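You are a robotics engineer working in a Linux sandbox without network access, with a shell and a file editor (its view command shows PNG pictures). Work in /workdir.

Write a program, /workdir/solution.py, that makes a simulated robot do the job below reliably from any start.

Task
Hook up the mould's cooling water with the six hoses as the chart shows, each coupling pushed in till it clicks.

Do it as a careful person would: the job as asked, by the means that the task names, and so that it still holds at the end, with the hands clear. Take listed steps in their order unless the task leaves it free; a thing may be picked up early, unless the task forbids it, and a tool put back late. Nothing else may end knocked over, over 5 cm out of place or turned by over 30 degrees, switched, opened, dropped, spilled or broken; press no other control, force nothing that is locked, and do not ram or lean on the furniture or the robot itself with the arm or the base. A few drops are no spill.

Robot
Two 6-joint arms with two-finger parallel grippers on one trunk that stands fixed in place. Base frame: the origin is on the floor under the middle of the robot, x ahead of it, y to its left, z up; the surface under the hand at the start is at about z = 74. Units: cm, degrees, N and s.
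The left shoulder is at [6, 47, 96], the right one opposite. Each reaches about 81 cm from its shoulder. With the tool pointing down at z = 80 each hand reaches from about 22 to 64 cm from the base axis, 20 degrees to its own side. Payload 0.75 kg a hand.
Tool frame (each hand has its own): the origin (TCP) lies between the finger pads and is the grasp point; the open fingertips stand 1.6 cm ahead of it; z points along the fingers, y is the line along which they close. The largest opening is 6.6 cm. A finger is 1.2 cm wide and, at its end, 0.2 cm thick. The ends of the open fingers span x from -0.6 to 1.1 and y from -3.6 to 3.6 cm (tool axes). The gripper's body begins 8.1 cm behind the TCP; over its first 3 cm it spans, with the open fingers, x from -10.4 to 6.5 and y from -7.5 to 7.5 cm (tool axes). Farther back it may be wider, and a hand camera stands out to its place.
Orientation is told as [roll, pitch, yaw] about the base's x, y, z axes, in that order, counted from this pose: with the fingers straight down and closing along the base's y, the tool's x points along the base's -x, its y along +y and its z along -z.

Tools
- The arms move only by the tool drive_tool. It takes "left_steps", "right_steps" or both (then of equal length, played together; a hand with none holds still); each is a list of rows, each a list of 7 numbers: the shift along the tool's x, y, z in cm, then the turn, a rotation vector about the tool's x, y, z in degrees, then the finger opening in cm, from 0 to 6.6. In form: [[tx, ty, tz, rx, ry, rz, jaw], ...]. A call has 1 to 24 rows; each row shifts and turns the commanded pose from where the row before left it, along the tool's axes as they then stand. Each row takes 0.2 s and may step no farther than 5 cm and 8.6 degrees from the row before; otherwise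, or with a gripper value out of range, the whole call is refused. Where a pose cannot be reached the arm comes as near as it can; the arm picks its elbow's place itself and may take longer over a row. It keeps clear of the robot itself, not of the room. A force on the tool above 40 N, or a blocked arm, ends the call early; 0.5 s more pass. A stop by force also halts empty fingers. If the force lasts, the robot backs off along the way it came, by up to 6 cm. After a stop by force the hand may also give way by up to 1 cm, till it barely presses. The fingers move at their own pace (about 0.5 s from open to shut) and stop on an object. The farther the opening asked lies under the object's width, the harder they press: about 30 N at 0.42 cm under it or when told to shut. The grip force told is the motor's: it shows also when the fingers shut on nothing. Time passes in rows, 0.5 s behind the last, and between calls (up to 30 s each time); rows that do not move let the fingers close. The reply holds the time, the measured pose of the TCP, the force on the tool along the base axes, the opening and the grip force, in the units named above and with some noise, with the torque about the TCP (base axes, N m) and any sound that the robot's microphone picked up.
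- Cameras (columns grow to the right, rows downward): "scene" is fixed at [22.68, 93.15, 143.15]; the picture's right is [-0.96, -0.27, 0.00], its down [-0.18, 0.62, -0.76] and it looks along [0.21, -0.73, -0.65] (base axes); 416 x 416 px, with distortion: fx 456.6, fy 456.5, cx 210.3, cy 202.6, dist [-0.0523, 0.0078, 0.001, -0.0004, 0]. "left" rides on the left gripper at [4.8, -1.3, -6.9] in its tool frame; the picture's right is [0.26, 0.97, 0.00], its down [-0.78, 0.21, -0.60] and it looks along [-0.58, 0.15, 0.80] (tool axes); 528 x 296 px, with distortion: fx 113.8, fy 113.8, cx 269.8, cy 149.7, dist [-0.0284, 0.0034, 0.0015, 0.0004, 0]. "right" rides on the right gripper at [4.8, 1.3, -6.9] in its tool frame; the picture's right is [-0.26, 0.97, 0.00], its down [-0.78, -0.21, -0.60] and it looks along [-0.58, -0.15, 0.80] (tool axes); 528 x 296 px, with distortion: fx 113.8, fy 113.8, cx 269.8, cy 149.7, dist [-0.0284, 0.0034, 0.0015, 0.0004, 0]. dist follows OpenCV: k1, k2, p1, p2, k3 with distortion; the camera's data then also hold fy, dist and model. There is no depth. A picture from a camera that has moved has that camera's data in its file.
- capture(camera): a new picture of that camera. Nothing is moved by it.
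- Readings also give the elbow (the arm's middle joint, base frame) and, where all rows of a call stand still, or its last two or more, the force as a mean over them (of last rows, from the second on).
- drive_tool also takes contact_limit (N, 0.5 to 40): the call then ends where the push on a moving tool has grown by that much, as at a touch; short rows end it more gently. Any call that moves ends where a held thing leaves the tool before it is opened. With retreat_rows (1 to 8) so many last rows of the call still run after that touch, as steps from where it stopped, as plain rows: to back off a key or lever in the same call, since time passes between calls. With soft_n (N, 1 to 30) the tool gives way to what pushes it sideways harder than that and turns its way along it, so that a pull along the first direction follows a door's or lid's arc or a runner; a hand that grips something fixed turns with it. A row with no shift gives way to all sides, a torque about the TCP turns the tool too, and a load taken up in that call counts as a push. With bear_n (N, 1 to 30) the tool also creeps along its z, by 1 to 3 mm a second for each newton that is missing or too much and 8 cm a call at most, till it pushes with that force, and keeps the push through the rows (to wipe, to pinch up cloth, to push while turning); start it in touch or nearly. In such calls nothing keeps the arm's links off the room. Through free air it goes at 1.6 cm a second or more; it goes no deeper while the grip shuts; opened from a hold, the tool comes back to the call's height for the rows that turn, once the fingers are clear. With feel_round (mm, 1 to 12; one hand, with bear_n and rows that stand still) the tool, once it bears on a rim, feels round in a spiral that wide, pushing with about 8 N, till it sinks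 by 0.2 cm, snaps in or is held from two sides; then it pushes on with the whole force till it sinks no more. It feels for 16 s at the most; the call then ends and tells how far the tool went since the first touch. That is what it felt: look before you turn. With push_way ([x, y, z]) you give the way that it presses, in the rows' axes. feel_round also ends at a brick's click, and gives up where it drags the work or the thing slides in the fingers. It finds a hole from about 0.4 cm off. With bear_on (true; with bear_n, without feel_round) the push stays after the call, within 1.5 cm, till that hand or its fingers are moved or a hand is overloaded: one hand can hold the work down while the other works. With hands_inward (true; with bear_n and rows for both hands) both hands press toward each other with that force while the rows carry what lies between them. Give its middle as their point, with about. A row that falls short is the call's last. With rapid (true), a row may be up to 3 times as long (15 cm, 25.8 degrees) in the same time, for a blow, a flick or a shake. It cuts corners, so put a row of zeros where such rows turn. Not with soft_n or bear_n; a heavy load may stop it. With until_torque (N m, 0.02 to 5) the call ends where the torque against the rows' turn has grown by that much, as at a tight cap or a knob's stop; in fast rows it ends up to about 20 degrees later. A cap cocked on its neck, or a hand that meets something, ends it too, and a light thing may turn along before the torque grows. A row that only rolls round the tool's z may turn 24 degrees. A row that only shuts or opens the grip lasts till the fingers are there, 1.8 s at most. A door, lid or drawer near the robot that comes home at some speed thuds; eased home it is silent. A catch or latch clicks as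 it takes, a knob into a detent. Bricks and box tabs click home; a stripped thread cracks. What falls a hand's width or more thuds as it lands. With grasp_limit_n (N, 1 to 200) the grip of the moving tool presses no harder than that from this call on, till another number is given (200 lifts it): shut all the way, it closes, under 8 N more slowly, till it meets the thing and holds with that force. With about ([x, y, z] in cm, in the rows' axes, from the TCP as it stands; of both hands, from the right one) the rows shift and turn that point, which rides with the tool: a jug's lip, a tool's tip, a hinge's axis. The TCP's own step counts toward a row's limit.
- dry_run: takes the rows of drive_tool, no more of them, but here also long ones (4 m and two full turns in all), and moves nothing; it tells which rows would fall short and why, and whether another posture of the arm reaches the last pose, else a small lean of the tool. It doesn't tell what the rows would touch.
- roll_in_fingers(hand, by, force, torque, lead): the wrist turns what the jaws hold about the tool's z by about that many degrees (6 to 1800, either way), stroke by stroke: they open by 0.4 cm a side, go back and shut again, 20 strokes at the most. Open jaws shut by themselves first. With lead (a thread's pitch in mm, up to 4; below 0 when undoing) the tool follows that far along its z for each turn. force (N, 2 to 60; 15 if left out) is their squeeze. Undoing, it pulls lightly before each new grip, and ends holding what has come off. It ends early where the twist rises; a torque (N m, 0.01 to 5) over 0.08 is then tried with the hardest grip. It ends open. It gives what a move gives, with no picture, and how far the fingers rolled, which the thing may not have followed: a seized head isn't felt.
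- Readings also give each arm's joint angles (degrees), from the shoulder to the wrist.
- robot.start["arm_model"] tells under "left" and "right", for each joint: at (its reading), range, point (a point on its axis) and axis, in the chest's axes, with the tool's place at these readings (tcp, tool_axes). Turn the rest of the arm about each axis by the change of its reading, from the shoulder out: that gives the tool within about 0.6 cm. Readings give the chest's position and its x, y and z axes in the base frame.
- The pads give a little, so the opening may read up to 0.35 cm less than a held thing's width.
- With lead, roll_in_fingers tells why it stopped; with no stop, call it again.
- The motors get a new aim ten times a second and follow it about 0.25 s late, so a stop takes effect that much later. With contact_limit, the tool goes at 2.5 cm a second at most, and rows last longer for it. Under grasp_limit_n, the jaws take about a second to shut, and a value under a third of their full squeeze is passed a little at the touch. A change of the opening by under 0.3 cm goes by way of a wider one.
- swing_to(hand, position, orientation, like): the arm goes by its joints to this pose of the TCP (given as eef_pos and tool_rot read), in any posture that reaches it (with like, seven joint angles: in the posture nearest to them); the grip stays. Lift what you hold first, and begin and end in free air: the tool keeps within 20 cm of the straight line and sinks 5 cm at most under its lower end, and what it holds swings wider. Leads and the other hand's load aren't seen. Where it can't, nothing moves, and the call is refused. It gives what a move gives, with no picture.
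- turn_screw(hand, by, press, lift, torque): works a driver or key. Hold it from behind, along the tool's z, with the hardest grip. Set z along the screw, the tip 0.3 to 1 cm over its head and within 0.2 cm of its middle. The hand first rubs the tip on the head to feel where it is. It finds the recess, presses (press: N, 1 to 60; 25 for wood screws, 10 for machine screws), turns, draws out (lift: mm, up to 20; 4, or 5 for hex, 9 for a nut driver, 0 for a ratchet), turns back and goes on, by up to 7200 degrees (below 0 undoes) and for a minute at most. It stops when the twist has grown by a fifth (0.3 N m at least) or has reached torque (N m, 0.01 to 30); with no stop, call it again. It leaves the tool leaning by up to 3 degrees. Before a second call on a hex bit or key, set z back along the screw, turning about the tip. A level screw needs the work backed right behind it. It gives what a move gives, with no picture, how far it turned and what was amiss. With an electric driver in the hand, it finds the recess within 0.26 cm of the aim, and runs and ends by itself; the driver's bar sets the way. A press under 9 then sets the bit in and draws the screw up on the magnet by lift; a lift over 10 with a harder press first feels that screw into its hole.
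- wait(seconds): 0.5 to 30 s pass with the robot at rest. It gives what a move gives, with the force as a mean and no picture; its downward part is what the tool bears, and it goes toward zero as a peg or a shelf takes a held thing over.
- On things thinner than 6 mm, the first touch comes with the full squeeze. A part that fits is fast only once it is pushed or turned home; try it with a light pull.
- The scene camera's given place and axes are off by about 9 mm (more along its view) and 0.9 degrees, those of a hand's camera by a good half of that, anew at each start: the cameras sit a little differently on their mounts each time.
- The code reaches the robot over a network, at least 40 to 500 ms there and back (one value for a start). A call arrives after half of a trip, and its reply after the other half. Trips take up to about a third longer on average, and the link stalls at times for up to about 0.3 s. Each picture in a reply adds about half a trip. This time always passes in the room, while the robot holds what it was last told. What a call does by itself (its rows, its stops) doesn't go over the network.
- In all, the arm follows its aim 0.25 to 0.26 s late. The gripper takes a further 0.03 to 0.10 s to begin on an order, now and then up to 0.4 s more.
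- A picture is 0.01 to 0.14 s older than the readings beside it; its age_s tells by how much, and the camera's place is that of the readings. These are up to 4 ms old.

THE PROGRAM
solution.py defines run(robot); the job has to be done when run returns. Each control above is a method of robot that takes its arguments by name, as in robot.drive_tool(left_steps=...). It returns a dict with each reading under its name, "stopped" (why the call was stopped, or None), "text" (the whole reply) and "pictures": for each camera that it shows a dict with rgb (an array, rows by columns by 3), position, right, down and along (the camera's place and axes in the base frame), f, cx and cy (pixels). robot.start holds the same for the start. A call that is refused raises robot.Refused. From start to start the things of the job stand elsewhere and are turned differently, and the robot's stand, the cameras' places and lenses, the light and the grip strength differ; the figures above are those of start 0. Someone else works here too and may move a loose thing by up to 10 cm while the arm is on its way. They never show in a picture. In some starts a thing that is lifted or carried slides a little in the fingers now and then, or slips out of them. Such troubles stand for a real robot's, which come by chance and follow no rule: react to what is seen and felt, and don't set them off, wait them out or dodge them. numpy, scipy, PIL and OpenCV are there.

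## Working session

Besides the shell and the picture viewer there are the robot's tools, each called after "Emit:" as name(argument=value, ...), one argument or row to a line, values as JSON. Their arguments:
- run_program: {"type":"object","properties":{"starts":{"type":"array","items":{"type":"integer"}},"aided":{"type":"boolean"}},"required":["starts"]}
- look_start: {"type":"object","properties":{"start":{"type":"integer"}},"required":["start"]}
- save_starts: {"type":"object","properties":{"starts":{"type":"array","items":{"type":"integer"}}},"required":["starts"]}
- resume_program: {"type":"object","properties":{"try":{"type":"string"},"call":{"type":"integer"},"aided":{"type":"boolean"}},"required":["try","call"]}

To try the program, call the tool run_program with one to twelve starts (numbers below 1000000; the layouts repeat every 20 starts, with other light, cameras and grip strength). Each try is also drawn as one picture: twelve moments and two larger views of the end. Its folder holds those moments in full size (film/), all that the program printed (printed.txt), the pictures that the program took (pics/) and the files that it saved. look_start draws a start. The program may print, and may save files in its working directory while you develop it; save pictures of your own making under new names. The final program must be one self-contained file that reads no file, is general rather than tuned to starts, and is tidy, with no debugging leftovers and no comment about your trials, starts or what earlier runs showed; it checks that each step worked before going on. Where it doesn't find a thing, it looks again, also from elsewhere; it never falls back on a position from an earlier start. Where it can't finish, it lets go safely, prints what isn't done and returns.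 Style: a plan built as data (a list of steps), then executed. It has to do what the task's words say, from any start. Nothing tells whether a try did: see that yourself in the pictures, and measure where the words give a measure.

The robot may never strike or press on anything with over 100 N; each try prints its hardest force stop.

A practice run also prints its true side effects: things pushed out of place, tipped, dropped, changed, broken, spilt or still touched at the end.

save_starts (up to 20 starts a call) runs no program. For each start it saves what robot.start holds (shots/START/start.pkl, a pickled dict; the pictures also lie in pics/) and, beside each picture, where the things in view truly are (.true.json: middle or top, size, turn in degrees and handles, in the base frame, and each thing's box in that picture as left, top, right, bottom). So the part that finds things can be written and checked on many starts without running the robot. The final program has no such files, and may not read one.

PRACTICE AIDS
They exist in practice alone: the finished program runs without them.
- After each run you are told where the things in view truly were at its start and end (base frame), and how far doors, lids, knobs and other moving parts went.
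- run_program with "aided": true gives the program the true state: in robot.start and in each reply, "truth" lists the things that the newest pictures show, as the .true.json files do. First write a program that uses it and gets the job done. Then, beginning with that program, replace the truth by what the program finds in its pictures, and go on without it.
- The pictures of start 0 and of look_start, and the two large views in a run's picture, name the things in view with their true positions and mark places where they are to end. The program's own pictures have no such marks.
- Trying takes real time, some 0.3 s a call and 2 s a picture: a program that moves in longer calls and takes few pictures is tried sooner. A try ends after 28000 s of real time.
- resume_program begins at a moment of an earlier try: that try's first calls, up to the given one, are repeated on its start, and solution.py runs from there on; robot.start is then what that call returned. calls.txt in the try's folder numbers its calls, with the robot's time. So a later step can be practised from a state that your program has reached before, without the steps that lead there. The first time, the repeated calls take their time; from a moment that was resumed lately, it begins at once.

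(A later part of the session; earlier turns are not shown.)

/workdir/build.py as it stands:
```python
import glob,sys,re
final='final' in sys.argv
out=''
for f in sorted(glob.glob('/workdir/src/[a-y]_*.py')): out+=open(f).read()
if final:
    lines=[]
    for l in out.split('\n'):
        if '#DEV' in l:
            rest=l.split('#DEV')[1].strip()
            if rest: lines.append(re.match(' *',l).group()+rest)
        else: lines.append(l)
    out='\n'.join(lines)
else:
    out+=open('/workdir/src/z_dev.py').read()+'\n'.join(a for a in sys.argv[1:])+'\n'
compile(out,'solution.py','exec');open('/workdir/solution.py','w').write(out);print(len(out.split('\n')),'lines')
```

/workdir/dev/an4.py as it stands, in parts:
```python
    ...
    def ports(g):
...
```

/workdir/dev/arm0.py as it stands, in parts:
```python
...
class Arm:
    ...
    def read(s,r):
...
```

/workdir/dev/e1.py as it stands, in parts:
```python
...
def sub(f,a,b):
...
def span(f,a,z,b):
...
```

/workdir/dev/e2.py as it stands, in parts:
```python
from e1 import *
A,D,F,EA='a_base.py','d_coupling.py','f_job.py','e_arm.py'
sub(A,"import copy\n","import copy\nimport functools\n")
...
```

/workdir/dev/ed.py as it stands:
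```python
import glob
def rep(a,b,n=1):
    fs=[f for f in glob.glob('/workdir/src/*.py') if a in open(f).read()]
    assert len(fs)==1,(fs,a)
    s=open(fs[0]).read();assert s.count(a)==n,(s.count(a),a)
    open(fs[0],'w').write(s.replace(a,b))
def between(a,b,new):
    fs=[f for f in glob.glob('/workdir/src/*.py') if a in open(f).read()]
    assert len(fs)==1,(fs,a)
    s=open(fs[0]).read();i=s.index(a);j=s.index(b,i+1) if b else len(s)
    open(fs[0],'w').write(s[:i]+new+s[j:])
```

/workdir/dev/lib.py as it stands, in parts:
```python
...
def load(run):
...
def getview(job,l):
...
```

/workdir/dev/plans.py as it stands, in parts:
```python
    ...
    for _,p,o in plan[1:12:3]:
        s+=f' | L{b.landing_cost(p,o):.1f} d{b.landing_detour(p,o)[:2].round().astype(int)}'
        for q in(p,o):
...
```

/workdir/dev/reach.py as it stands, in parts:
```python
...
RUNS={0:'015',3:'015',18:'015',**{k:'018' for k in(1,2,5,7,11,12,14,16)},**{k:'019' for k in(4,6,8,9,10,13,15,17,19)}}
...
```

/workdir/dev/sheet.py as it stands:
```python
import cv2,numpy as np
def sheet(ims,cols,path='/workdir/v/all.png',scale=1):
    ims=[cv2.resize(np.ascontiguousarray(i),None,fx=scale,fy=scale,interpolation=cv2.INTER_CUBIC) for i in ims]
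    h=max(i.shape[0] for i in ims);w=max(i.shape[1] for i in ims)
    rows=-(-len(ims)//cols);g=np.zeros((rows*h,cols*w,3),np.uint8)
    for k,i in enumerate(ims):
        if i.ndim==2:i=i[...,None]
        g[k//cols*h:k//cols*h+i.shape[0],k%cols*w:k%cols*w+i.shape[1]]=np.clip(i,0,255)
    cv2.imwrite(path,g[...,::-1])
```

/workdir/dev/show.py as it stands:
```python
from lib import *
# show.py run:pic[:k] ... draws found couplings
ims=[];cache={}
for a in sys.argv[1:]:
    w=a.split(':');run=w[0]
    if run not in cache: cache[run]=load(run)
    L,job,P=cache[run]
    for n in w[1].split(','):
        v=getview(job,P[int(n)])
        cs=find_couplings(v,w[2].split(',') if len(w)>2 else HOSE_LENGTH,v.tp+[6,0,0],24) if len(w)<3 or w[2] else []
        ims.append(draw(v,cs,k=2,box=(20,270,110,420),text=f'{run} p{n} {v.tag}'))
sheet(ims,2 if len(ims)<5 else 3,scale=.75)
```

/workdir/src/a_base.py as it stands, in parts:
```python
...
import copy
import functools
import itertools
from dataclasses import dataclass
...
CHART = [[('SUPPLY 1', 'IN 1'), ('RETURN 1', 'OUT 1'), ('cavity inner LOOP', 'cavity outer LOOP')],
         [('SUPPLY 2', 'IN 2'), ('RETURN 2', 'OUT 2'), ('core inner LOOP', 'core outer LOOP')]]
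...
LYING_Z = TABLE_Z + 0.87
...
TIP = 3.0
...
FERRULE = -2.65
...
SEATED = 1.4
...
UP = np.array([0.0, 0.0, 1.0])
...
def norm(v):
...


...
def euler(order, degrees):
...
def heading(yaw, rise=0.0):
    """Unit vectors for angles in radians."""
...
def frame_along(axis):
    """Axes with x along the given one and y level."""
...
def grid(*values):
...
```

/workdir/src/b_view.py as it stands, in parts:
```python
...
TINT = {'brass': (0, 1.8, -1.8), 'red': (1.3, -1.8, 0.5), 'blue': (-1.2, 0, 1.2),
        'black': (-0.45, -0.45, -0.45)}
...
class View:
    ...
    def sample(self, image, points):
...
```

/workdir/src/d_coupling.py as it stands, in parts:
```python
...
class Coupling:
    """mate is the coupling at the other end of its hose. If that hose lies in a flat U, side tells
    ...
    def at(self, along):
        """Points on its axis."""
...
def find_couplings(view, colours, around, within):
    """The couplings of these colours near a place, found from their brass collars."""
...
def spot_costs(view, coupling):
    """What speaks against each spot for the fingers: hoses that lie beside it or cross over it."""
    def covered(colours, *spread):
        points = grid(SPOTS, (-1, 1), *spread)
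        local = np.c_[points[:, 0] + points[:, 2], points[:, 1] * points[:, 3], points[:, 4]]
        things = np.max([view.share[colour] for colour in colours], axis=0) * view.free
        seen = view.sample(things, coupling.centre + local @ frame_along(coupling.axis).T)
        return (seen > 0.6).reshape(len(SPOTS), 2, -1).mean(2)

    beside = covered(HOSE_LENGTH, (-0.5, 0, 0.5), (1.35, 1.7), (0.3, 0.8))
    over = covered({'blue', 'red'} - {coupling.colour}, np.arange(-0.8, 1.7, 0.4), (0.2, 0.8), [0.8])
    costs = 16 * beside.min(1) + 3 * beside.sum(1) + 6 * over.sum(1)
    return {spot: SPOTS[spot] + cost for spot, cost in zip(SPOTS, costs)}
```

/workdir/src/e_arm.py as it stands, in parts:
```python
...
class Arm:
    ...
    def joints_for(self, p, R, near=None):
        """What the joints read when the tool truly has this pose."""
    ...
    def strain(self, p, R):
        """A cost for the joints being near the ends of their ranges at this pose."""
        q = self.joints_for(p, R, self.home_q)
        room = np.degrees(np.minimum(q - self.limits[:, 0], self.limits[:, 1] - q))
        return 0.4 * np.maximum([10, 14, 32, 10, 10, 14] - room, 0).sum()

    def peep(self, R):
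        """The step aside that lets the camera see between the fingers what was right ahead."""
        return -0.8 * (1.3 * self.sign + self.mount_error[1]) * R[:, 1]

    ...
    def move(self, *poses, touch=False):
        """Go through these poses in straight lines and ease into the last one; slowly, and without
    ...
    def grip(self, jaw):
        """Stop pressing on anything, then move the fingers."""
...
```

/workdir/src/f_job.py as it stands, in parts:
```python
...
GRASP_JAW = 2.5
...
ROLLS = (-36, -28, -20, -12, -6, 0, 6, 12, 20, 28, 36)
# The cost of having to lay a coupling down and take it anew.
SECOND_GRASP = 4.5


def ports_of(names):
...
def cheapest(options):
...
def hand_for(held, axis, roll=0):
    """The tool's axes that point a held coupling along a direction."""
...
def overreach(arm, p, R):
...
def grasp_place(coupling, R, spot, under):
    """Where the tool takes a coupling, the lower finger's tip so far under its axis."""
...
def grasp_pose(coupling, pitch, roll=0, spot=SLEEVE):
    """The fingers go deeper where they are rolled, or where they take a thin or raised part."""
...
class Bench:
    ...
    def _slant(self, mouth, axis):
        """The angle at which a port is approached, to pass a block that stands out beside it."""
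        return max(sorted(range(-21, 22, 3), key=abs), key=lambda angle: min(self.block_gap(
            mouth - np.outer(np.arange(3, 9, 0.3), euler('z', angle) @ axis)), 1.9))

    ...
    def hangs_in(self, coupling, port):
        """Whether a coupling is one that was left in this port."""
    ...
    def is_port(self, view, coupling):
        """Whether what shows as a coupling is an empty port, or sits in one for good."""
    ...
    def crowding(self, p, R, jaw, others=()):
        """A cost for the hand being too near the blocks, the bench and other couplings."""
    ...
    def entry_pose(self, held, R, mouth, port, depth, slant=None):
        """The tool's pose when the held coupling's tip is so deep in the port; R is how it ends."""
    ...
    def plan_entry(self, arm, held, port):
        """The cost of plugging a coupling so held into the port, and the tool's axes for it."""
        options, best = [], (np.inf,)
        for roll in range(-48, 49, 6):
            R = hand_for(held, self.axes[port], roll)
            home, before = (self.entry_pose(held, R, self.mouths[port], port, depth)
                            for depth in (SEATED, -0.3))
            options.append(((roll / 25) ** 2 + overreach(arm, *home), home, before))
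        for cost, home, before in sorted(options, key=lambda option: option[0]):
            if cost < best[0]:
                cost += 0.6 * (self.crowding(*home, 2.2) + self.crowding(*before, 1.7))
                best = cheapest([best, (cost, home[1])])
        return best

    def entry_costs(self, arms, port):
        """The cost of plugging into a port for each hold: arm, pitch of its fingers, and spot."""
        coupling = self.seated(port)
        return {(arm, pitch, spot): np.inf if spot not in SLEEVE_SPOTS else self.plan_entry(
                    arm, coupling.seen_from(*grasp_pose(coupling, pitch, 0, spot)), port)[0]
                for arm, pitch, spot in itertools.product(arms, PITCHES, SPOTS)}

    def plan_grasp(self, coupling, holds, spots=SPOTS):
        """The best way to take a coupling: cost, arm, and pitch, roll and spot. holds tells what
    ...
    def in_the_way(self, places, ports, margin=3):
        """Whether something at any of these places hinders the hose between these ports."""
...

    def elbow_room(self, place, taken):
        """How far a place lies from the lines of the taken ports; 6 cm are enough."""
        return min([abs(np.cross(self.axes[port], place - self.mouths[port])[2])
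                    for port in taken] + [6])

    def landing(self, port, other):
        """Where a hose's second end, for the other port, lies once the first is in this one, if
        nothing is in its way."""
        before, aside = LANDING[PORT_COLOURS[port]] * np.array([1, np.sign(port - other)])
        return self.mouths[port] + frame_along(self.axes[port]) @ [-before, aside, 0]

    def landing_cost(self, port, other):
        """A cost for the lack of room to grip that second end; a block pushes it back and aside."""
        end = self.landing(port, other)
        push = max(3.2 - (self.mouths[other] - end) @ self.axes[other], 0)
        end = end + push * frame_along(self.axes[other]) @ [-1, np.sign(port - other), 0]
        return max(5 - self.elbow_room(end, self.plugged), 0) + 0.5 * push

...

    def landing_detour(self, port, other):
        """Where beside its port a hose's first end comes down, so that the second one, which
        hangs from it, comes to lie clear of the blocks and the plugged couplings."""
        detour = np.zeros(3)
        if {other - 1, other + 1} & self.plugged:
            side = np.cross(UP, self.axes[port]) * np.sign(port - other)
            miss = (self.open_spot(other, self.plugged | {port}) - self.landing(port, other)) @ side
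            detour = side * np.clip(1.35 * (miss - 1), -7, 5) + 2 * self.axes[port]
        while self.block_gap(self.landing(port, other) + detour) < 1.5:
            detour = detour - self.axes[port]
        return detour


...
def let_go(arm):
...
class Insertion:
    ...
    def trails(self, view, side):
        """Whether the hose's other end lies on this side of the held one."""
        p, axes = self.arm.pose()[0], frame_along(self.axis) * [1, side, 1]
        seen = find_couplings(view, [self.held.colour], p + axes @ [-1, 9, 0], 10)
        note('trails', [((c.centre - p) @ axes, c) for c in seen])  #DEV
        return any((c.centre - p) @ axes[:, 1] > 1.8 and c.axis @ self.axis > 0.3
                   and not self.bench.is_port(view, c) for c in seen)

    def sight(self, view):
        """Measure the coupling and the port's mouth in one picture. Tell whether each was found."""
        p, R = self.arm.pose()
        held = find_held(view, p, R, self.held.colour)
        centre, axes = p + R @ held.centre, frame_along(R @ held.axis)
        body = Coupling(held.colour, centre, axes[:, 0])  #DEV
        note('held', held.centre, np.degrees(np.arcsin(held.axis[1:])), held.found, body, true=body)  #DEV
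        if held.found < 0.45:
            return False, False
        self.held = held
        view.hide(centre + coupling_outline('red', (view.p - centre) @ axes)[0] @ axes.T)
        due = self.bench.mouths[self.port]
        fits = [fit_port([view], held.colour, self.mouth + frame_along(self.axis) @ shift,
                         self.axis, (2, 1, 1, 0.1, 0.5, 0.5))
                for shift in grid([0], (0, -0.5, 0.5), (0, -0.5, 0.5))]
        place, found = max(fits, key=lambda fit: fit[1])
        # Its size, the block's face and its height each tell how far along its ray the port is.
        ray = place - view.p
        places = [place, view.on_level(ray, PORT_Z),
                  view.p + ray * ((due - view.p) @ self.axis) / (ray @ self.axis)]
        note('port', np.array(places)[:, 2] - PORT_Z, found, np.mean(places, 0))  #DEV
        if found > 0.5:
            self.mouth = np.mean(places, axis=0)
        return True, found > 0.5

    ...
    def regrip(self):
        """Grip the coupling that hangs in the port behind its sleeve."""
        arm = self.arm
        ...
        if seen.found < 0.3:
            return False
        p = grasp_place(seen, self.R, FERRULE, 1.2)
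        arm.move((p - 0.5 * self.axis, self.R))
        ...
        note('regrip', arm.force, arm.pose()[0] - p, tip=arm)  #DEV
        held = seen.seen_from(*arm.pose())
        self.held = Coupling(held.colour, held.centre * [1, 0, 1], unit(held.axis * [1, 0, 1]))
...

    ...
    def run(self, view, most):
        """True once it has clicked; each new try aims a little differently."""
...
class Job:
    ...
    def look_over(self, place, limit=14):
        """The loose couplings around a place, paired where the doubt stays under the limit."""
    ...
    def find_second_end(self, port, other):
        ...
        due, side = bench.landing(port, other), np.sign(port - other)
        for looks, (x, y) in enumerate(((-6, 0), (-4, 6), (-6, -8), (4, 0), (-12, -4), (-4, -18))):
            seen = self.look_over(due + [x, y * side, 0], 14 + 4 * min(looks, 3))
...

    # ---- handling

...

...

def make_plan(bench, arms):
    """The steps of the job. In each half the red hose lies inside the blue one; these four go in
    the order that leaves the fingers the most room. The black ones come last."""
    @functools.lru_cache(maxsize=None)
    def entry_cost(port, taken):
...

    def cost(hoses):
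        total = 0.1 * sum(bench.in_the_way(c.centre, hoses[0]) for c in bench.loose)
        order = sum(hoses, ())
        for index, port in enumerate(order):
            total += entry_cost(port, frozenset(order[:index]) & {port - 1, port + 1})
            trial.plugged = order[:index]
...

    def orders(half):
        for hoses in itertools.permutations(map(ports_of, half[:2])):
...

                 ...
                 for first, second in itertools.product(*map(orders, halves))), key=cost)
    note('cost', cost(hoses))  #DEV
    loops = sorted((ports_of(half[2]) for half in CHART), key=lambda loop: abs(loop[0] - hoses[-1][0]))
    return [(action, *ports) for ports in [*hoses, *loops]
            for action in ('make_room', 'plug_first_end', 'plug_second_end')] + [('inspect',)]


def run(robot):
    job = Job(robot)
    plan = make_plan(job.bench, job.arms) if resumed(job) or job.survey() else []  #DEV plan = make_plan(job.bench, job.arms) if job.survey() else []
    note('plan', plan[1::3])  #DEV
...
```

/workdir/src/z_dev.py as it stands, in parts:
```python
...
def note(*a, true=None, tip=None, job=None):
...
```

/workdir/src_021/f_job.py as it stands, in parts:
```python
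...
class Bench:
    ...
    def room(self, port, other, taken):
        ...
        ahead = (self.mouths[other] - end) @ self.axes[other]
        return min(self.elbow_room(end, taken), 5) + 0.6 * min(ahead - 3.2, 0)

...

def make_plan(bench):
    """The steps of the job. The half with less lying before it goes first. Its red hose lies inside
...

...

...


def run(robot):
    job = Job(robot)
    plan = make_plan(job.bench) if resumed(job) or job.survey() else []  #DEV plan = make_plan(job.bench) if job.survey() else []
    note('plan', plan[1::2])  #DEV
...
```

View /workdir/v/all.png

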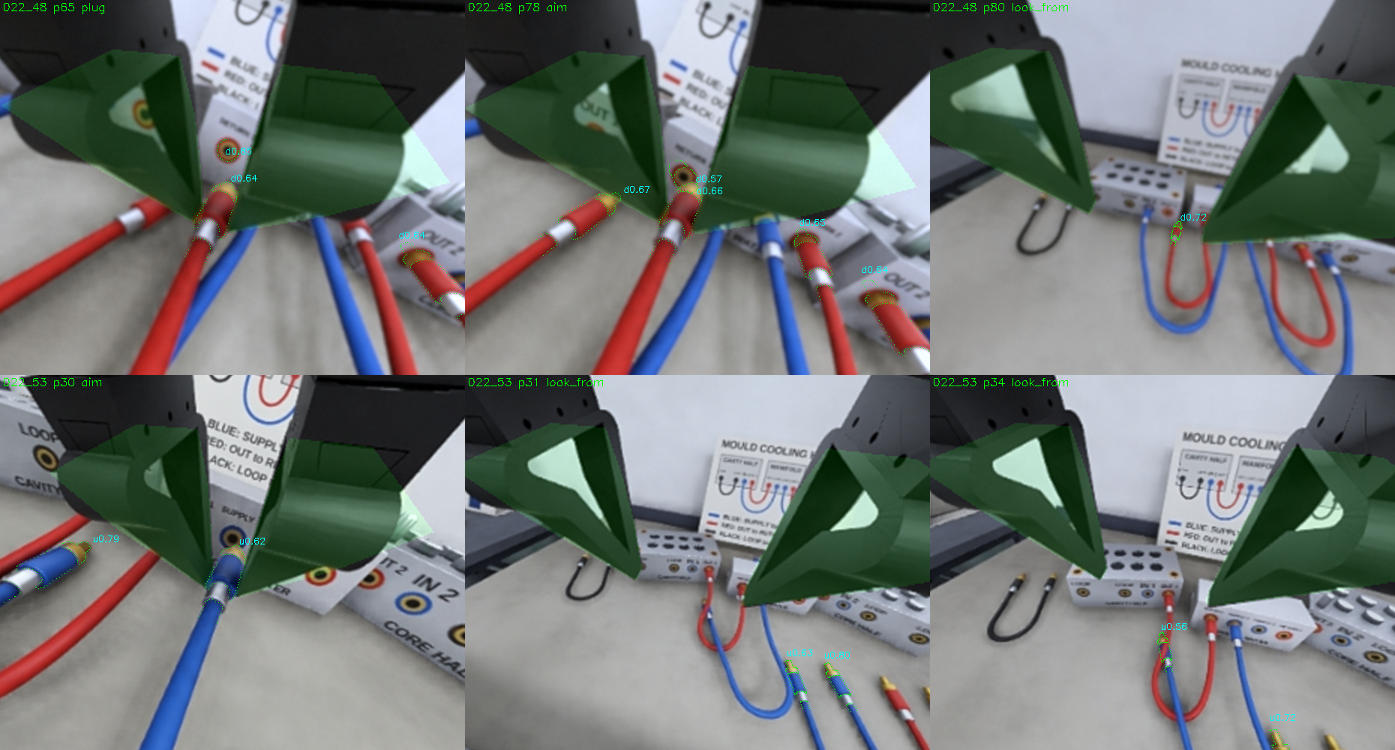

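```bash
cd /workdir/dev; awk '{c=substr($2,2)+0; if((c>=166&&c<=200))print}' ../runs/022_start36/notes.txt | grep -v -E "doubt|choices|grasp|hover" | cut -c1-190 | sed 's/  */ /g'; python3 -c "
from lib import *
L,job,P=load('022_36');b=job.bench;print(b.mouths[4],b.axes[4])"; python3 show.py 022_36:37,38,39: 022_45:84,86,88:black
```

```text
288 c166 p37 enter [-0.17 0.01 -0.04] [ -8.8 -10.2 1.2] w1.67 TIP [58. -8.7 78.25] y0 r1
289 c167 p37 enter [ 0.2 0.09 -0.22] [-14.2 -11.3 2.7] w1.67 TIP [58.4 -8.7 78.2] y-2 r2
290 c168 p37 push 7 [ 0.38 0.06 -0.35] [ 5.5 11.3 -4.7] False w1.67 TIP [58.58 -8.86 78.16] y-3 r5
291 c169 p37 push 14 [ 0.66 -0.02 0.01] [-0.9 10.7 -5.4] False w1.67 TIP [58.8 -8.65 78.15] y1 r1
292 c170 p37 push 19 [ 1.17 -0.08 0.43] [-21.2 -7.4 -1.2] False w1.67 TIP [58.89 -8.59 78.19] y4 r-4
293 c171 p37 push 23 [ 2.26 -0.22 0.96] [-12.2 -0.7 7.9] False w0.0 TIP [58.89 -8.8 78.16] y2 r5
293 c172 p37 EXTRA stopped in row 1 (right hand): the held thing left the tool; the commanded pose is now the measured one ['stopped in row 1 (right hand): the held thing left the tool; the 
298 c175 p38 hanging d(55.99 -9.22 78.26 y-1 r2 f1.00) d(55.74 -9.08 78.22 y-2 r4 f0.70) TRUE u(55.90 -8.60 78.10 y-3 r2 f1.00)
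302 c178 p38 regrip [ 1.9 3. -1.5] [0.25 0.12 0.55] w1.64 TIP [58.89 -8.76 78.2 ] y-3 r2
303 c179 p38 push 7 [0.76 0.34 0.37] [-17.2 -8.3 -0.2] False w1.64 TIP [58.89 -8.65 78.19] y-1 r-4
304 c180 p38 push 14 [1.03 0.04 0.35] [-15.1 -3.5 1.4] False w1.69 TIP [58.89 -8.6 78.24] y2 r-3
305 c181 p38 push 19 [ 1.61 -0. 0.58] [-19.8 -5.8 1. ] False w1.66 TIP [58.89 -8.59 78.19] y4 r-4
306 c182 p38 push 23 [2.29 0.07 0.67] [-25.8 -7.9 0.2] False w1.7 TIP [58.99 -8.54 78.24] y3 r-3
312 c187 p39 hanging d(55.99 -9.22 78.26 y-1 r2 f1.00) d(55.93 -9.21 78.26 y-1 r1 f0.64) TRUE u(55.90 -8.70 78.20 y0 r0 f1.00)
316 c190 p39 regrip [-4.7 -4.3 -2.7] [0.22 0.11 0.41] w1.67 TIP [58.9 -8.7 78.2] y0 r0
317 c191 p39 push 7 [0.94 0.18 0.16] [-17.9 -9.7 1.5] False w1.67 TIP [58.9 -8.55 78.2 ] y1 r-2
318 c192 p39 push 14 [1.02 0.24 0.16] [-14.8 -1.6 2.1] False w1.68 TIP [59. -8.6 78.2] y0 r-2
319 c193 p39 push 19 [1.17 0.06 0.15] [-13.7 1.9 1.5] False w1.68 TIP [59. -8.6 78.2] y2 r-2
320 c194 p39 push 23 [ 1.65 -0.07 0.4 ] [-22.1 -4.7 -1.3] False w1.69 TIP [58.98 -8.54 78.19] y5 r-4
320 c195 p39 push 25 [2.24 0.02 0.63] [-27. -6.1 -1.4] False w1.68 TIP [58.99 -8.59 78.19] y4 r-4
323 c198 p39 PULL -2.04 [10.2 9.1 -4.1] w1.65 TIP [57.1 -8. 77.75] y0 r1
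[57.9  -9.27 78.2 ] [ 1.   -0.01  0.  ]
```

View /workdir/v/all.png

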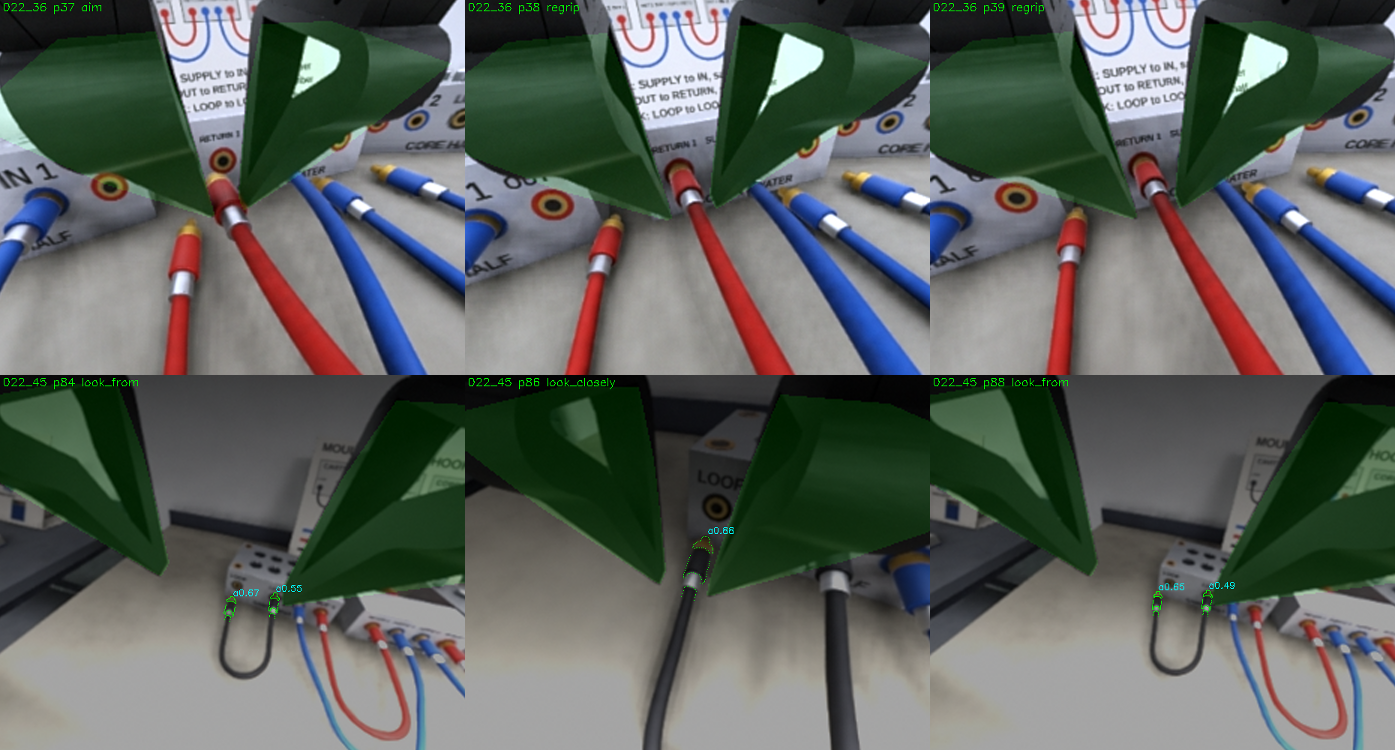

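```bash
cd /workdir; sed -n 1,80p src/b_view.py; cat dev/e1.py | head -20; cat dev/lib.py
```

```text
# ---------------------------------------------------------------- pictures

# Weights of red, green and blue that tell a colour from grey.
TINT = {'brass': (0, 1.8, -1.8), 'red': (1.3, -1.8, 0.5), 'blue': (-1.2, 0, 1.2),
        'black': (-0.45, -0.45, -0.45)}

# Sections of a finger in the tool's axes: z, its span in x, and in y counted from its pad.
FINGER = [(1.6, (-0.05, 0.8), (0.03, 0.3)), (-1.0, (-0.95, 1.35), (0.27, 1.4)),
          (-3.5, (-1.7, 1.9), (0.55, 2.8)), (-5.5, (-2.0, 2.2), (0.9, 3.6))]
# The finger's edges that a hand camera sees: two points on each and the way outward.
FINGER_EDGES = np.array([[(-0.15, 0.04, 1.2), (-1.33, 0.37, -2.0), (0, -1, 0)],
                         [(0.89, 0.53, 1.2), (1.3, 1.36, -0.8), (1, 1, 0)]])


class View:
    """A hand camera's picture, balanced on the table's colour, with the camera's pose."""

    def __init__(self, picture, hand_p, hand_R, joints, width):
        self.joints, self.width = joints, width
        axes = np.array([picture['right'], picture['down'], picture['along']]).T
        self.mount_p = (np.array(picture['position']) - hand_p) @ hand_R
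        self.mount_R = hand_R.T @ Rotation.from_matrix(axes).as_matrix()
        self.place(hand_p, hand_R)
        self.focal = np.array([picture['f'], picture.get('fy', picture['f'])])
        self.middle = np.array([picture['cx'], picture['cy']])
        self.lens = np.array(picture.get('dist', np.zeros(5)))
        rgb = picture['rgb'].astype(np.float32)
        near = rgb[:len(rgb) * 2 // 5:2, ::2].reshape(-1, 3)
        white = np.median(near[near[:, 1] >= np.median(near[:, 1])], axis=0)
        self.rgb = rgb / np.maximum(white, 1)
        self.free = np.ones(rgb.shape[:2], np.float32)
        value = self.rgb.max(2)
        self.share = {name: np.clip(self.rgb @ np.float32(TINT[name]) * gain / (value + 0.1) - 0.25,
                                    0, 1) for name, gain in dict(brass=3, red=1.6, blue=1.6).items()}
        self.share['black'] = np.clip((0.68 - value) / 0.28, 0, 1) * np.clip(
            1 - self.share['red'] - self.share['blue'] - self.share['brass'], 0, 1)

    def place(self, tool_p, tool_R):
        """Put the camera where it is when the tool has this pose."""
        self.p, self.R = tool_p + tool_R @ self.mount_p, tool_R @ self.mount_R

    def _bend(self, flat):
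        k1, k2, p1, p2, k3 = self.lens
        x, y = flat[..., 0], flat[..., 1]
        r = np.minimum(x * x + y * y, 12)
        gain = 1 + r * (k1 + r * (k2 + r * k3))
        return np.stack([x * gain + 2 * p1 * x * y + p2 * (r + 2 * x * x),
                         y * gain + p1 * (r + 2 * y * y) + 2 * p2 * x * y], -1)

    def pixel(self, points):
        local = (points - self.p) @ self.R
        flat = np.clip(local[..., :2] / np.maximum(local[..., 2:], 0.01), -9, 9)
        return self._bend(flat) * self.focal + self.middle

    def ray(self, pixels):
        bent = flat = (pixels - self.middle) / self.focal
        for _ in range(6):
            flat = flat + bent - self._bend(flat)
        return unit(np.concatenate([flat, np.ones_like(flat[..., :1])], -1) @ self.R.T)

    def on_level(self, rays, z):
        """Where rays from the camera meet the height z."""
        return self.p + rays * ((z - self.p[2]) / np.minimum(rays[..., 2], -0.01))[..., None]

    def sample(self, image, points):
        where = self.pixel(points).astype(np.float32).reshape(len(points), -1, 2)
        values = cv2.remap(image, where, None, cv2.INTER_LINEAR)
        return values.reshape(points.shape[:-1] + image.shape[2:])

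    def hide(self, points):
        """Mark what lies behind the hull of these points as not seen."""
        hull = cv2.convexHull(np.round(self.pixel(points)).astype(np.int32))
        cv2.fillConvexPoly(self.free, hull, 0)


def finger_corners(width, sign):
    return np.array([(x, sign * (width / 2 + y), z) for z, xs, ys in FINGER
                     for x in xs for y in ys])


from ed import *
import re
def sub(f,a,b):
    s=open('../src/'+f).read();assert s.count(a)==1,(a,s.count(a));open('../src/'+f,'w').write(s.replace(a,b))
def span(f,a,z,b):
    s=open('../src/'+f).read();assert s.count(a)==1,(a,s.count(a));i=s.index(a);j=s.index(z,i) if z else len(s);open('../src/'+f,'w').write(s[:i]+b+s[j:])
import glob,pickle,sys,time
sys.path.insert(0,'/workdir/dev')
for f in sorted(glob.glob('/workdir/src/[a-z]_*.py')): exec(compile(open(f).read(),f,'exec'))
from sheet import sheet
LAST['quiet']=1
np.set_printoptions(precision=2,suppress=True,linewidth=200)
def rawview(pic,r,side):
    v=View(pic,np.array(r[side+'_eef_pos']),euler('xyz',r[side+'_tool_rot'])@FINGERS_DOWN,r[side+'_grip_width'])
    v.tp,v.tR,v.w=v.hand_p,v.hand_R,v.width
    return v
def mask(v):
    for s in(-1,1): v.hide(v.tp+finger_corners(v.w,s)@v.tR.T)
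def draw(v,cs=(),k=2,box=None,pts=(),text=''):
    im=np.clip(v.rgb*165,0,255);im[v.free==0,1]+=30
    im=np.clip(cv2.resize(im[::-1,::-1],None,fx=k,fy=k,interpolation=cv2.INTER_CUBIC),0,255).astype(np.uint8)
    px=lambda P:np.round((np.array([527.5,295.5])-v.pixel(P))*k-.5).astype(int)
    for c in cs:
        R=frame_along(c.axis);P=coupling_outline(c.colour,(v.p-c.centre)@R)[0]@R.T+c.centre
        for u in px(P): cv2.circle(im,tuple(map(int,u)),0 if k<3 else 1,(0,255,0),-1)
        cv2.putText(im,f'{c.colour[2]}{c.found:.2f}',tuple(map(int,px(c.centre+4*c.axis))),0,.4,(0,255,255))
    for P in pts:
        for u in px(np.array(P)): cv2.circle(im,tuple(map(int,u)),1,(255,0,255),-1)
    if box: im=im[int(box[0]*k):int(box[1]*k),int(box[2]*k):int(box[3]*k)].copy()
    cv2.putText(im,text,(3,14),0,.5,(0,255,0))
    return im
def truths(T):
    return [(np.array(t['centre']),heading(np.radians(t['yaw']+90),np.radians(t.get('tilt',90)-90))) for t in T if t['name']=='hose coupling']
class FakeRobot: pass
def load(run):
    d=glob.glob(f'/workdir/runs/{run.replace("_","_start")}')[0]
    L,st,_=pickle.load(open(d+'/log.pkl','rb'))
    return L,mkjob(st),[l for l in L if l[0]=='pic']
def mkjob(st):
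    job=Job.__new__(Job);job.bench=_bench(st);job.mouths,job.axes=st['mouths'],st['axes']
    job.arms=[Arm.__new__(Arm) for _ in(0,1)]
    for a,d in zip(job.arms,st['arms']): vars(a).update(d)
    return job
def getview(job,l):
    arm=job.arms[l[1]=='right']
    v=arm.correct(View(l[2],*l[3]));v.tp,v.tR=arm.pose(v.joints);v.truth=truths(l[5] or []);v.tag=l[6];v.arm=arm;return v
```

```bash
cd /workdir/dev; python3 - <<'E'
from lib import *
for run in('022_45','022_36','022_49','022_54','022_32','022_21','022_42'):
    L,job,P=load(run);n=0;s=run
    for i in range(len(P)-1,0,-1):
        if P[i][6]=='look_closely' and P[i-1][6]!='look_closely' and n<3:
            v=getview(job,P[i]);cs=find_couplings(v,['black'],v.tp+[2,0,0],4)
            if not cs: continue
            c=cs[0];F=frame_along(c.axis);val=v.rgb.max(2);n+=1
            be=v.sample(val,c.centre+grid(np.arange(-3,2,.5),(-1.7,-1.35,1.35,1.7),(.3,.8))@F.T)
            ho=v.sample(val,c.centre+grid(np.arange(-6,-3.5,.3),(-.2,0,.2),[.2])@F.T)
            s+=f' | p{i} beside {np.percentile(be,[5,50]).round(2)} hose {np.percentile(ho,[50,80]).round(2)}'
    print(s)
E
```

```text
022_45 | p89 beside [0.32 0.52] hose [0.27 0.29] | p80 beside [0.6  0.68] hose [0.31 0.33] | p75 beside [0.35 0.68] hose [0.31 0.34]
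022_36 | p105 beside [0.41 0.74] hose [0.31 0.32] | p90 beside [0.32 0.68] hose [0.31 0.35] | p85 beside [0.69 0.82] hose [0.32 0.35]
022_49 | p82 beside [0.71 0.81] hose [0.3  0.32] | p77 beside [0.38 0.65] hose [0.29 0.33] | p72 beside [0.66 0.78] hose [0.29 0.34]
022_54 | p88 beside [0.59 0.77] hose [0.31 0.34] | p83 beside [0.48 0.72] hose [0.29 0.3 ] | p78 beside [0.47 0.65] hose [0.22 0.25]
022_32 | p82 beside [0.4  0.73] hose [0.34 0.36] | p77 beside [0.64 0.74] hose [0.32 0.34] | p71 beside [0.27 0.62] hose [0.34 0.38]
022_21 | p94 beside [0.4  0.63] hose [0.33 0.36] | p88 beside [0.69 0.82] hose [0.31 0.36] | p83 beside [0.4  0.69] hose [0.29 0.31]
022_42 | p119 beside [0.41 0.65] hose [0.32 0.35] | p114 beside [0.74 0.84] hose [0.32 0.35] | p104 beside [0.66 0.81] hose [0.33 0.37]
```

```bash
cd /workdir/dev; rm -rf ../src_022; cp -r ../src ../src_022; cat > e3.py <<'E'
from e1 import sub,span
J='f_job.py'
sub('d_coupling.py','(seen > 0.6).reshape','(seen > 0.88).reshape')
sub('d_coupling.py',"""    over = covered({'blue', 'red'} - {coupling.colour}, np.arange(-0.8, 1.7, 0.4), (0.2, 0.8), [0.8])
""","""    over = covered({'blue', 'red'} - {coupling.colour}, np.arange(-2, 5) * 0.4, (0.2, 0.8), [0.8])
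""")
span('b_view.py',"        self.share = {name: np.clip(self.rgb","        self.share['black']","""        self.share = {
            name: np.clip(self.rgb @ np.float32(TINT[name]) * gain / (value + 0.1) - 0.25, 0, 1)
            for name, gain in dict(brass=3, red=1.6, blue=1.6).items()}
""")
span('e_arm.py','        """A cost for the joints being near','    def peep','''        """A cost for the joints being near the ends of their ranges at this pose, and for the
        wrist being straight, where it flips over."""
        q = self.joints_for(p, R, self.home_q)
        room = np.degrees(np.minimum(q - self.limits[:, 0], self.limits[:, 1] - q))
        return (0.4 * np.maximum([10, 14, 32, 10, 10, 14] - room, 0).sum()
                + 0.3 * max(9 - np.degrees(q[4]) * np.cos(q[3]), 0))

''')
sub(J,"euler('z', angle) @ axis)), 1.9))","euler('z', angle) @ axis)), 1.65))")
span(J,"        for roll in range(-48, 49, 6):","    def entry_costs",'''        for roll in range(-40, 41, 4):
            R = hand_for(held, self.axes[port], roll)
            poses = [self.entry_pose(held, R, self.mouths[port], port, depth)
                     for depth in (SEATED, 0.4, -0.8)]
            options.append(((roll / 25) ** 2 + overreach(arm, *poses[0]), poses))
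        for cost, poses in sorted(options, key=lambda option: option[0]):
            for pose, jaw in zip(poses, (2.1, 1.7, 1.7)):
                cost += 0.4 * self.crowding(*pose, jaw) if cost < best[0] else 0
            cost += arm.strain(*poses[0]) if cost < best[0] else 0
            best = cheapest([best, (cost, poses[0][1])])
        return best

''')
span(J,"        seen = find_couplings(view, [self.held.colour], p + axes @ [-1, 9, 0], 10)","    def sight(self",'''        seen = find_couplings(view, [self.held.colour], p + axes @ [-1, 9, 0], 10)
        across = np.r_[p[:2], LYING_Z] + grid(range(-7, -1), np.arange(4, 14, 0.3), [0]) @ axes.T
        hose = view.sample(view.share[self.held.colour] * view.free, across).reshape(6, -1)
        note('trails', [((c.centre - p) @ axes, c) for c in seen], hose.max(1))  #DEV
        return hose.max(1).min() > 0.88 or any(
            (c.centre - p) @ axes[:, 1] > 1.8 and c.axis @ self.axis > 0.3
            and not self.bench.is_port(view, c) for c in seen)

''')
span(J,"        p = grasp_place(seen, self.R, FERRULE, 1.2)","        held = seen.seen_from",'''        for spot in (FERRULE - 0.1, FERRULE - 0.7):
            if arm.width > 1.4:
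                let_go(arm)
                p = grasp_place(seen, self.R, spot, 1.2)
                arm.move((p - 0.5 * self.axis, self.R))
                arm.move((p, self.R), touch=True)
                arm.grip(0)
                note('regrip', arm.force, arm.pose()[0] - p, tip=arm)  #DEV
''')
span(J,"        for looks, (x, y) in enumerate(((-6, 0), (-4, 6)","    # ---- handling",'''        for x, y, limit in ((-6, 0, 14), (-4, 6, 18), (-6, -8, 18), (4, 0, 26), (-12, -4, 18),
                            (-4, -18, 18), (-9, 2, 26)):
            seen = [c for c in self.look_over(due + [x, y * side, 0], limit) if c.colour == colour]
            # Where the pairing is doubtful, only a coupling that lies where it is due will do.
            ends = [c for c in seen if bench.hangs_in(c, other) or (
                (c.mate.port == port if c.mate else limit > 20)
                and (limit < 20 or norm(c.centre - due) < 9))]
            note('choices', ends)  #DEV
            if ends:
                return min(ends, key=lambda c: norm(c.centre - due) - 30 * bool(c.mate))
        return None

''')
span(J,'''    """The steps of the job. In each half''',"    @functools",'''    """The steps of the job: in each half the blue hose and then the red one, which lies inside it,
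    each begun at the port that leaves the fingers the most room; the black ones come last."""
''')
span(J,"    def orders(half):","    note('cost'",'''    def orders(halves):
        hoses = [ports_of(hose) for half in halves for hose in half[:2]]
        return itertools.product(*[(ports, ports[::-1]) for ports in hoses])

    trial = copy.copy(bench)
    hoses = min([*orders(CHART), *orders(CHART[::-1])], key=cost)
''')
span(J,"    loops = sorted((ports_of","    return [(action",'''    loops = sorted((ports_of(half[2]) for half in CHART), reverse=hoses[-1] > hoses[0])
''')
E
python3 e3.py; cat > t2.py <<'E'
from reach import *
L,job,P=load('019_4');b=job.bench;b.loose=[];b.plugged={6,7,9}
h=b.entry_costs(job.arms,8)
for d in(1.2,1.6,2,2.4,2.8,3.2):
  for yaw in(0,-10):
    F=frame_along(b.axes[9]);c=Coupling('red',np.r_[(b.mouths[9]+F@[-4.5,d,0])[:2],LYING_Z],F@heading(np.radians(yaw)))
    cost,arm,g=b.plan_grasp(c,h);print(d,yaw,round(cost,1),g,round(b.crowding(*grasp_pose(c,*g),GRASP_JAW),1))
E
python3 t2.py; python3 plans.py
```

```text
1.2 0 10.1 (30, -6, -7.0) 0.3
1.2 -10 8.9 (25, 0, -7.0) 0.0
1.6 0 8.5 (10, -28, -0.7) 5.7
1.6 -10 5.1 (35, -28, -1.2) 0.2
2 0 4.7 (15, -28, -0.7) 2.0
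2 -10 4.4 (30, -20, -1.2) 1.1
2.4 0 3.9 (35, -28, -0.7) 0.0
2.4 -10 1.7 (15, -20, -0.7) 0.1
2.8 0 1.6 (15, -20, -0.7) 0.0
2.8 -10 1.1 (25, -12, -0.7) 0.1
3.2 0 1.6 (15, -20, -0.7) 0.0
3.2 -10 0.8 (15, -12, -0.7) 0.0
Still running in the background as job /tmp/bash_jobs.1000/3454e6b96b45 (pid 6897).
```

```bash
sleep 60; cat /tmp/bash_jobs.1000/3454e6b96b45/stdout | tail -22; top -bn1 | head -12
```

```text
1.2 0 10.1 (30, -6, -7.0) 0.3
1.2 -10 8.9 (25, 0, -7.0) 0.0
1.6 0 8.5 (10, -28, -0.7) 5.7
1.6 -10 5.1 (35, -28, -1.2) 0.2
2 0 4.7 (15, -28, -0.7) 2.0
2 -10 4.4 (30, -20, -1.2) 1.1
2.4 0 3.9 (35, -28, -0.7) 0.0
2.4 -10 1.7 (15, -20, -0.7) 0.1
2.8 0 1.6 (15, -20, -0.7) 0.0
2.8 -10 1.1 (25, -12, -0.7) 0.1
3.2 0 1.6 (15, -20, -0.7) 0.0
3.2 -10 0.8 (15, -12, -0.7) 0.0
top - 21:34:29 up  8:07,  0 users,  load average: 1.02, 0.93, 0.60
Tasks: 83 total, 2 running, 81 sleep, 0 d-sleep, 0 stopped, 0 zombie
%Cpu(s): 48.8 us,  0.0 sy,  0.0 ni, 46.5 id,  2.3 wa,  0.0 hi,  0.0 si,  2.3 st 
MiB Mem :   3984.8 total,   3283.3 free,    482.8 used,    453.7 buff/cache     
MiB Swap:      0.0 total,      0.0 free,      0.0 used.   3502.0 avail Mem 

  PID USER      PR  NI    VIRT    RES    SHR S  %CPU  %MEM     TIME+ COMMAND
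 6907 agent     20   0  587608 190296  52340 R  98.7   4.7  10:47.05 python3.13
    1 root      10 -10   66636  13668  10000 S   0.0   0.3   1:59.23 process_a+
    2 root      20   0       0      0      0 S   0.0   0.0   0:00.01 kthreadd
    3 root      20   0       0      0      0 S   0.0   0.0   0:00.00 pool_work+
    4 root       0 -20       0      0      0 I   0.0   0.0   0:00.00 kworker/R+
```

```bash
kill -- -$(cat /tmp/bash_jobs.1000/3454e6b96b45/pid); cd /workdir/dev; python3 - <<'E'
from e1 import sub,span
J='f_job.py'
sub(J,'''        options, best = [], (np.inf,)
        for roll in range(-40''','''        options, best = [], (HOPELESS, hand_for(held, self.axes[port]))
        for roll in range(-40''')
sub(J,'''# The cost of having to lay a coupling down and take it anew.
SECOND_GRASP = 4.5
''','''# The cost of having to lay a coupling down and take it anew, and that of what cannot be done.
SECOND_GRASP = 4.5
HOPELESS = 25.0
''')
span(J,"            poses = [self.entry_pose(held, R, self.mouths[port], port, depth)","    def entry_costs",'''            home = self.mouths[port] + SEATED * self.axes[port] - R @ held.at(TIP)
            options.append(((roll / 25) ** 2 + overreach(arm, home, R), home, R))
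        for cost, home, R in sorted(options, key=lambda option: option[0]):
            for depth, jaw in ((SEATED, 2.1), (0.4, 1.7), (-0.8, 1.7)):
                if cost < best[0]:
                    pose = self.entry_pose(held, R, self.mouths[port], port, depth)
                    cost += 0.4 * self.crowding(*pose, jaw)
            if cost < best[0]:
                best = cheapest([best, (cost + arm.strain(home, R), R)])
        return best

''')
E
cat > prof.py <<'E'
from reach import *
import cProfile,pstats
L,job,P=load('019_19');b=job.bench;b.plugged=set();b.loose=[]
cProfile.run('make_plan(b,job.arms)','/tmp/p');pstats.Stats('/tmp/p').sort_stats('cumtime').print_stats(14)
E
python3 prof.py | cut -c1-130 | tail -22
```

```text
         18469924 function calls (18455374 primitive calls) in 17.078 seconds

   Ordered by: cumulative time
   List reduced from 188 to 14 due to restriction <14>

   ncalls  tottime  percall  cumtime  percall filename:lineno(function)
        1    0.000    0.000   17.078   17.078 {built-in method builtins.exec}
        1    0.000    0.000   17.078   17.078 <string>:1(<module>)
        1    0.000    0.000   17.078   17.078 /workdir/src/f_job.py:847(make_plan)
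       33    0.001    0.000   17.078    0.518 /workdir/src/f_job.py:855(cost)
  14547/5    0.010    0.000   17.076    3.415 {built-in method builtins.min}
       14    0.000    0.000   17.018    1.216 /workdir/src/f_job.py:850(entry_cost)
       14    0.012    0.001   17.018    1.216 /workdir/src/f_job.py:186(entry_costs)
      756    0.156    0.000   16.679    0.022 /workdir/src/f_job.py:170(plan_entry)
     5833    0.179    0.000    6.585    0.001 /workdir/src/f_job.py:138(crowding)
    53406    0.238    0.000    6.550    0.000 /workdir/src/a_base.py:84(frame_along)
    11666    0.613    0.000    5.410    0.000 /workdir/src/f_job.py:128(block_gap)
    16632    0.177    0.000    5.158    0.000 /workdir/src/f_job.py:32(hand_for)
```

```bash
cd /workdir/dev; python3 - <<'E'
from e1 import sub,span
J='f_job.py'
span(J,"    @functools","    def orders(",'''    def cost(hoses):
        return 0.1 * sum(bench.in_the_way(c.centre, hoses[0]) for c in bench.loose) + sum(
            bench.landing_cost(*ports, sum(hoses[:index], ())) for index, ports in enumerate(hoses))

''')
sub(J,"    trial = copy.copy(bench)\n","")
sub(J,"def make_plan(bench, arms):","def make_plan(bench):")
s=open('../src/'+J).read().replace("make_plan(job.bench, job.arms)","make_plan(job.bench)");open('../src/'+J,'w').write(s)
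sub(J,"def landing_cost(self, port, other):","def landing_cost(self, port, other, taken):")
sub(J,"self.elbow_room(end, self.plugged)","self.elbow_room(end, taken)")
sub('a_base.py',"import functools\n","")
E
grep -n functools ../src/*.py; sed -i 's/make_plan(b,job.arms)/make_plan(b)/; s/b.landing_cost(p,o)/b.landing_cost(p,o,b.plugged)/; s/print(s)/print(s,flush=True)/' plans.py; python3 plans.py
```

```text
 0 0s | L0.0 d[0 0] 5 2 | L1.5 d[ 2 -5] 4 3 | L0.0 d[0 0] 6 9 | L4.6 d[2 7] 7 8
 1 0s | L0.0 d[0 0] 5 2 | L0.4 d[2 4] 3 4 | L0.0 d[0 0] 6 9 | L0.0 d[2 1] 7 8
 2 0s | L0.0 d[0 0] 5 2(2.6 p25 s-0.7 sl0) | L4.2 d[ 2 -6] 4 3(6.7 p35 s-1.2 sl0) | L0.0 d[0 0] 6 9 | L2.8 d[2 6] 7 8
 3 0s | L0.0 d[0 0] 5 2 | L1.7 d[ 2 -5] 4 3 | L0.0 d[0 0] 6 9 | L0.4 d[2 4] 7 8
 4 0s | L0.0 d[0 0] 5 2 | L2.0 d[ 2 -5] 4 3 | L0.0 d[0 0] 6 9 | L3.8 d[ 2 -7] 8 7
 5 0s | L0.0 d[0 0] 5 2 | L0.0 d[ 2 -2] 4 3 | L0.0 d[0 0] 6 9 | L1.9 d[2 5] 7 8
 6 0s | L0.0 d[0 0] 5 2 | L1.4 d[ 2 -5] 4 3 | L0.0 d[0 0] 6 9 | L2.2 d[2 6] 7 8
 7 0s | L0.0 d[0 0] 2 5 | L2.0 d[2 5] 3 4 | L0.0 d[ 2 -2] 9 6 | L3.3 d[ 2 -6] 8 7
 8 0s | L0.0 d[0 0] 5(0.9 p25 s-0.7 sl0) 2 | L1.5 d[ 2 -5] 4(1.1 p30 s-0.7 sl0) 3 | L0.0 d[0 0] 6 9 | L3.6 d[ 2 -7] 8 7
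 9 0s | L0.0 d[0 0] 5 2 | L4.0 d[1 7] 3 4 | L0.0 d[2 3] 9 6 | L0.0 d[ 2 -3] 8 7(1.7 p35 s-0.7 sl0)
10 0s | L0.0 d[0 0] 5 2 | L1.4 d[ 2 -5] 4 3 | L0.0 d[0 0] 6 9 | L2.7 d[2 6] 7 8
11 0s | L0.0 d[0 0] 2 5 | L0.0 d[3 3] 3 4(2.3 p35 s-0.7 sl0) | L0.0 d[0 0] 6 9 | L0.0 d[2 1] 7 8
12 0s | L0.0 d[0 0] 5 2 | L1.8 d[2 5] 3 4 | L0.0 d[0 0] 6 9 | L0.1 d[2 3] 7 8
13 0s | L0.0 d[0 0] 6 9 | L2.8 d[-5 -6] 8(4.3 p5 s-0.7 sl9) 7 | L0.0 d[0 0] 5 2 | L3.5 d[ 2 -6] 4 3
14 0s | L0.0 d[0 0] 5 2 | L0.9 d[2 4] 3 4(1.0 p30 s-0.7 sl0) | L0.0 d[0 0] 6 9 | L2.1 d[ 1 -6] 8 7
15 0s | L0.0 d[0 0] 5 2 | L2.6 d[ 2 -6] 4 3 | L0.0 d[0 0] 6 9 | L1.6 d[ 3 -5] 8 7
16 0s | L0.0 d[0 0] 5 2 | L0.8 d[ 2 -5] 4 3(1.0 p30 s-0.7 sl0) | L0.0 d[0 0] 6 9 | L4.2 d[2 6] 7 8
17 0s | L0.0 d[0 0] 5 2 | L3.9 d[-1  7] 3 4 | L0.0 d[0 0] 6 9 | L2.7 d[2 6] 7 8
18 0s | L0.0 d[0 0] 2 5 | L1.1 d[3 5] 3 4 | L0.0 d[0 0] 6 9 | L2.1 d[2 6] 7(1.3 p25 s-0.7 sl0) 8
19 0s | L0.0 d[0 0] 5 2 | L3.5 d[ 2 -6] 4 3 | L0.0 d[0 0] 6 9 | L2.7 d[2 7] 7 8(9.0 p10 s0.1 sl15)
```

```bash
cd /workdir/dev; python3 - <<'E'
from e1 import sub,span
J='f_job.py'
span(J,"    def elbow_room(","    def landing(",'''    def left_of(self, port, place):
        """How far a place lies to the left of a port's line."""
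        return (place - self.mouths[port]) @ np.cross(UP, self.axes[port])

''')
span(J,"        end = self.landing(port, other)\n","    def landing_detour",'''        end, side = self.landing(port, other), np.sign(port - other)
        push = max(3.2 - (self.mouths[other] - end) @ self.axes[other], 0)
        room = -side * self.left_of(other - side, end) - push if other - side in taken else 5
        return max(5 - room, 0) + 0.5 * push

    def open_spot(self, port, taken):
        """A place before a port where a coupling lies clear of the taken ones; 6 cm are enough."""
        places = self.mouths[port] + grid([-8], sorted(np.arange(-4, 4.1, 0.5), key=abs),
                                          [0]) @ frame_along(self.axes[port]).T
        return max(places, key=lambda place: min([abs(self.left_of(p, place)) for p in taken] + [6]))

''')
E
grep -n elbow_room ../src/*.py; python3 - <<'E'
from reach import *
import io,contextlib
for k in sorted(RUNS):
    L,job,P=load(f'{RUNS[k]}_{k}');b=job.bench;b.plugged=set();b.loose=[]
    with contextlib.redirect_stdout(io.StringIO()): plan=make_plan(b)
    print(k,[p[1:] for p in plan[1::3]],end='; ' if k%2==0 else '\n')
E
cd ..; python3 build.py TRIES=4
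```

```text
0 [(5, 2), (4, 3), (6, 9), (7, 8), (10, 11), (1, 0)]; 1 [(5, 2), (3, 4), (6, 9), (7, 8), (10, 11), (1, 0)]
2 [(5, 2), (4, 3), (6, 9), (7, 8), (10, 11), (1, 0)]; 3 [(5, 2), (4, 3), (6, 9), (7, 8), (10, 11), (1, 0)]
4 [(5, 2), (4, 3), (6, 9), (8, 7), (10, 11), (1, 0)]; 5 [(5, 2), (4, 3), (6, 9), (7, 8), (10, 11), (1, 0)]
6 [(5, 2), (4, 3), (6, 9), (7, 8), (10, 11), (1, 0)]; 7 [(2, 5), (3, 4), (9, 6), (8, 7), (10, 11), (1, 0)]
8 [(5, 2), (4, 3), (6, 9), (8, 7), (10, 11), (1, 0)]; 9 [(5, 2), (3, 4), (9, 6), (8, 7), (10, 11), (1, 0)]
10 [(5, 2), (4, 3), (6, 9), (7, 8), (10, 11), (1, 0)]; 11 [(2, 5), (3, 4), (6, 9), (7, 8), (10, 11), (1, 0)]
12 [(5, 2), (3, 4), (6, 9), (7, 8), (10, 11), (1, 0)]; 13 [(5, 2), (4, 3), (6, 9), (7, 8), (10, 11), (1, 0)]
14 [(5, 2), (3, 4), (6, 9), (8, 7), (10, 11), (1, 0)]; 15 [(5, 2), (4, 3), (6, 9), (8, 7), (10, 11), (1, 0)]
16 [(5, 2), (4, 3), (6, 9), (7, 8), (10, 11), (1, 0)]; 17 [(5, 2), (4, 3), (6, 9), (7, 8), (10, 11), (1, 0)]
18 [(2, 5), (3, 4), (6, 9), (7, 8), (10, 11), (1, 0)]; 19 [(5, 2), (4, 3), (6, 9), (7, 8), (10, 11), (1, 0)]
1771 lines
```

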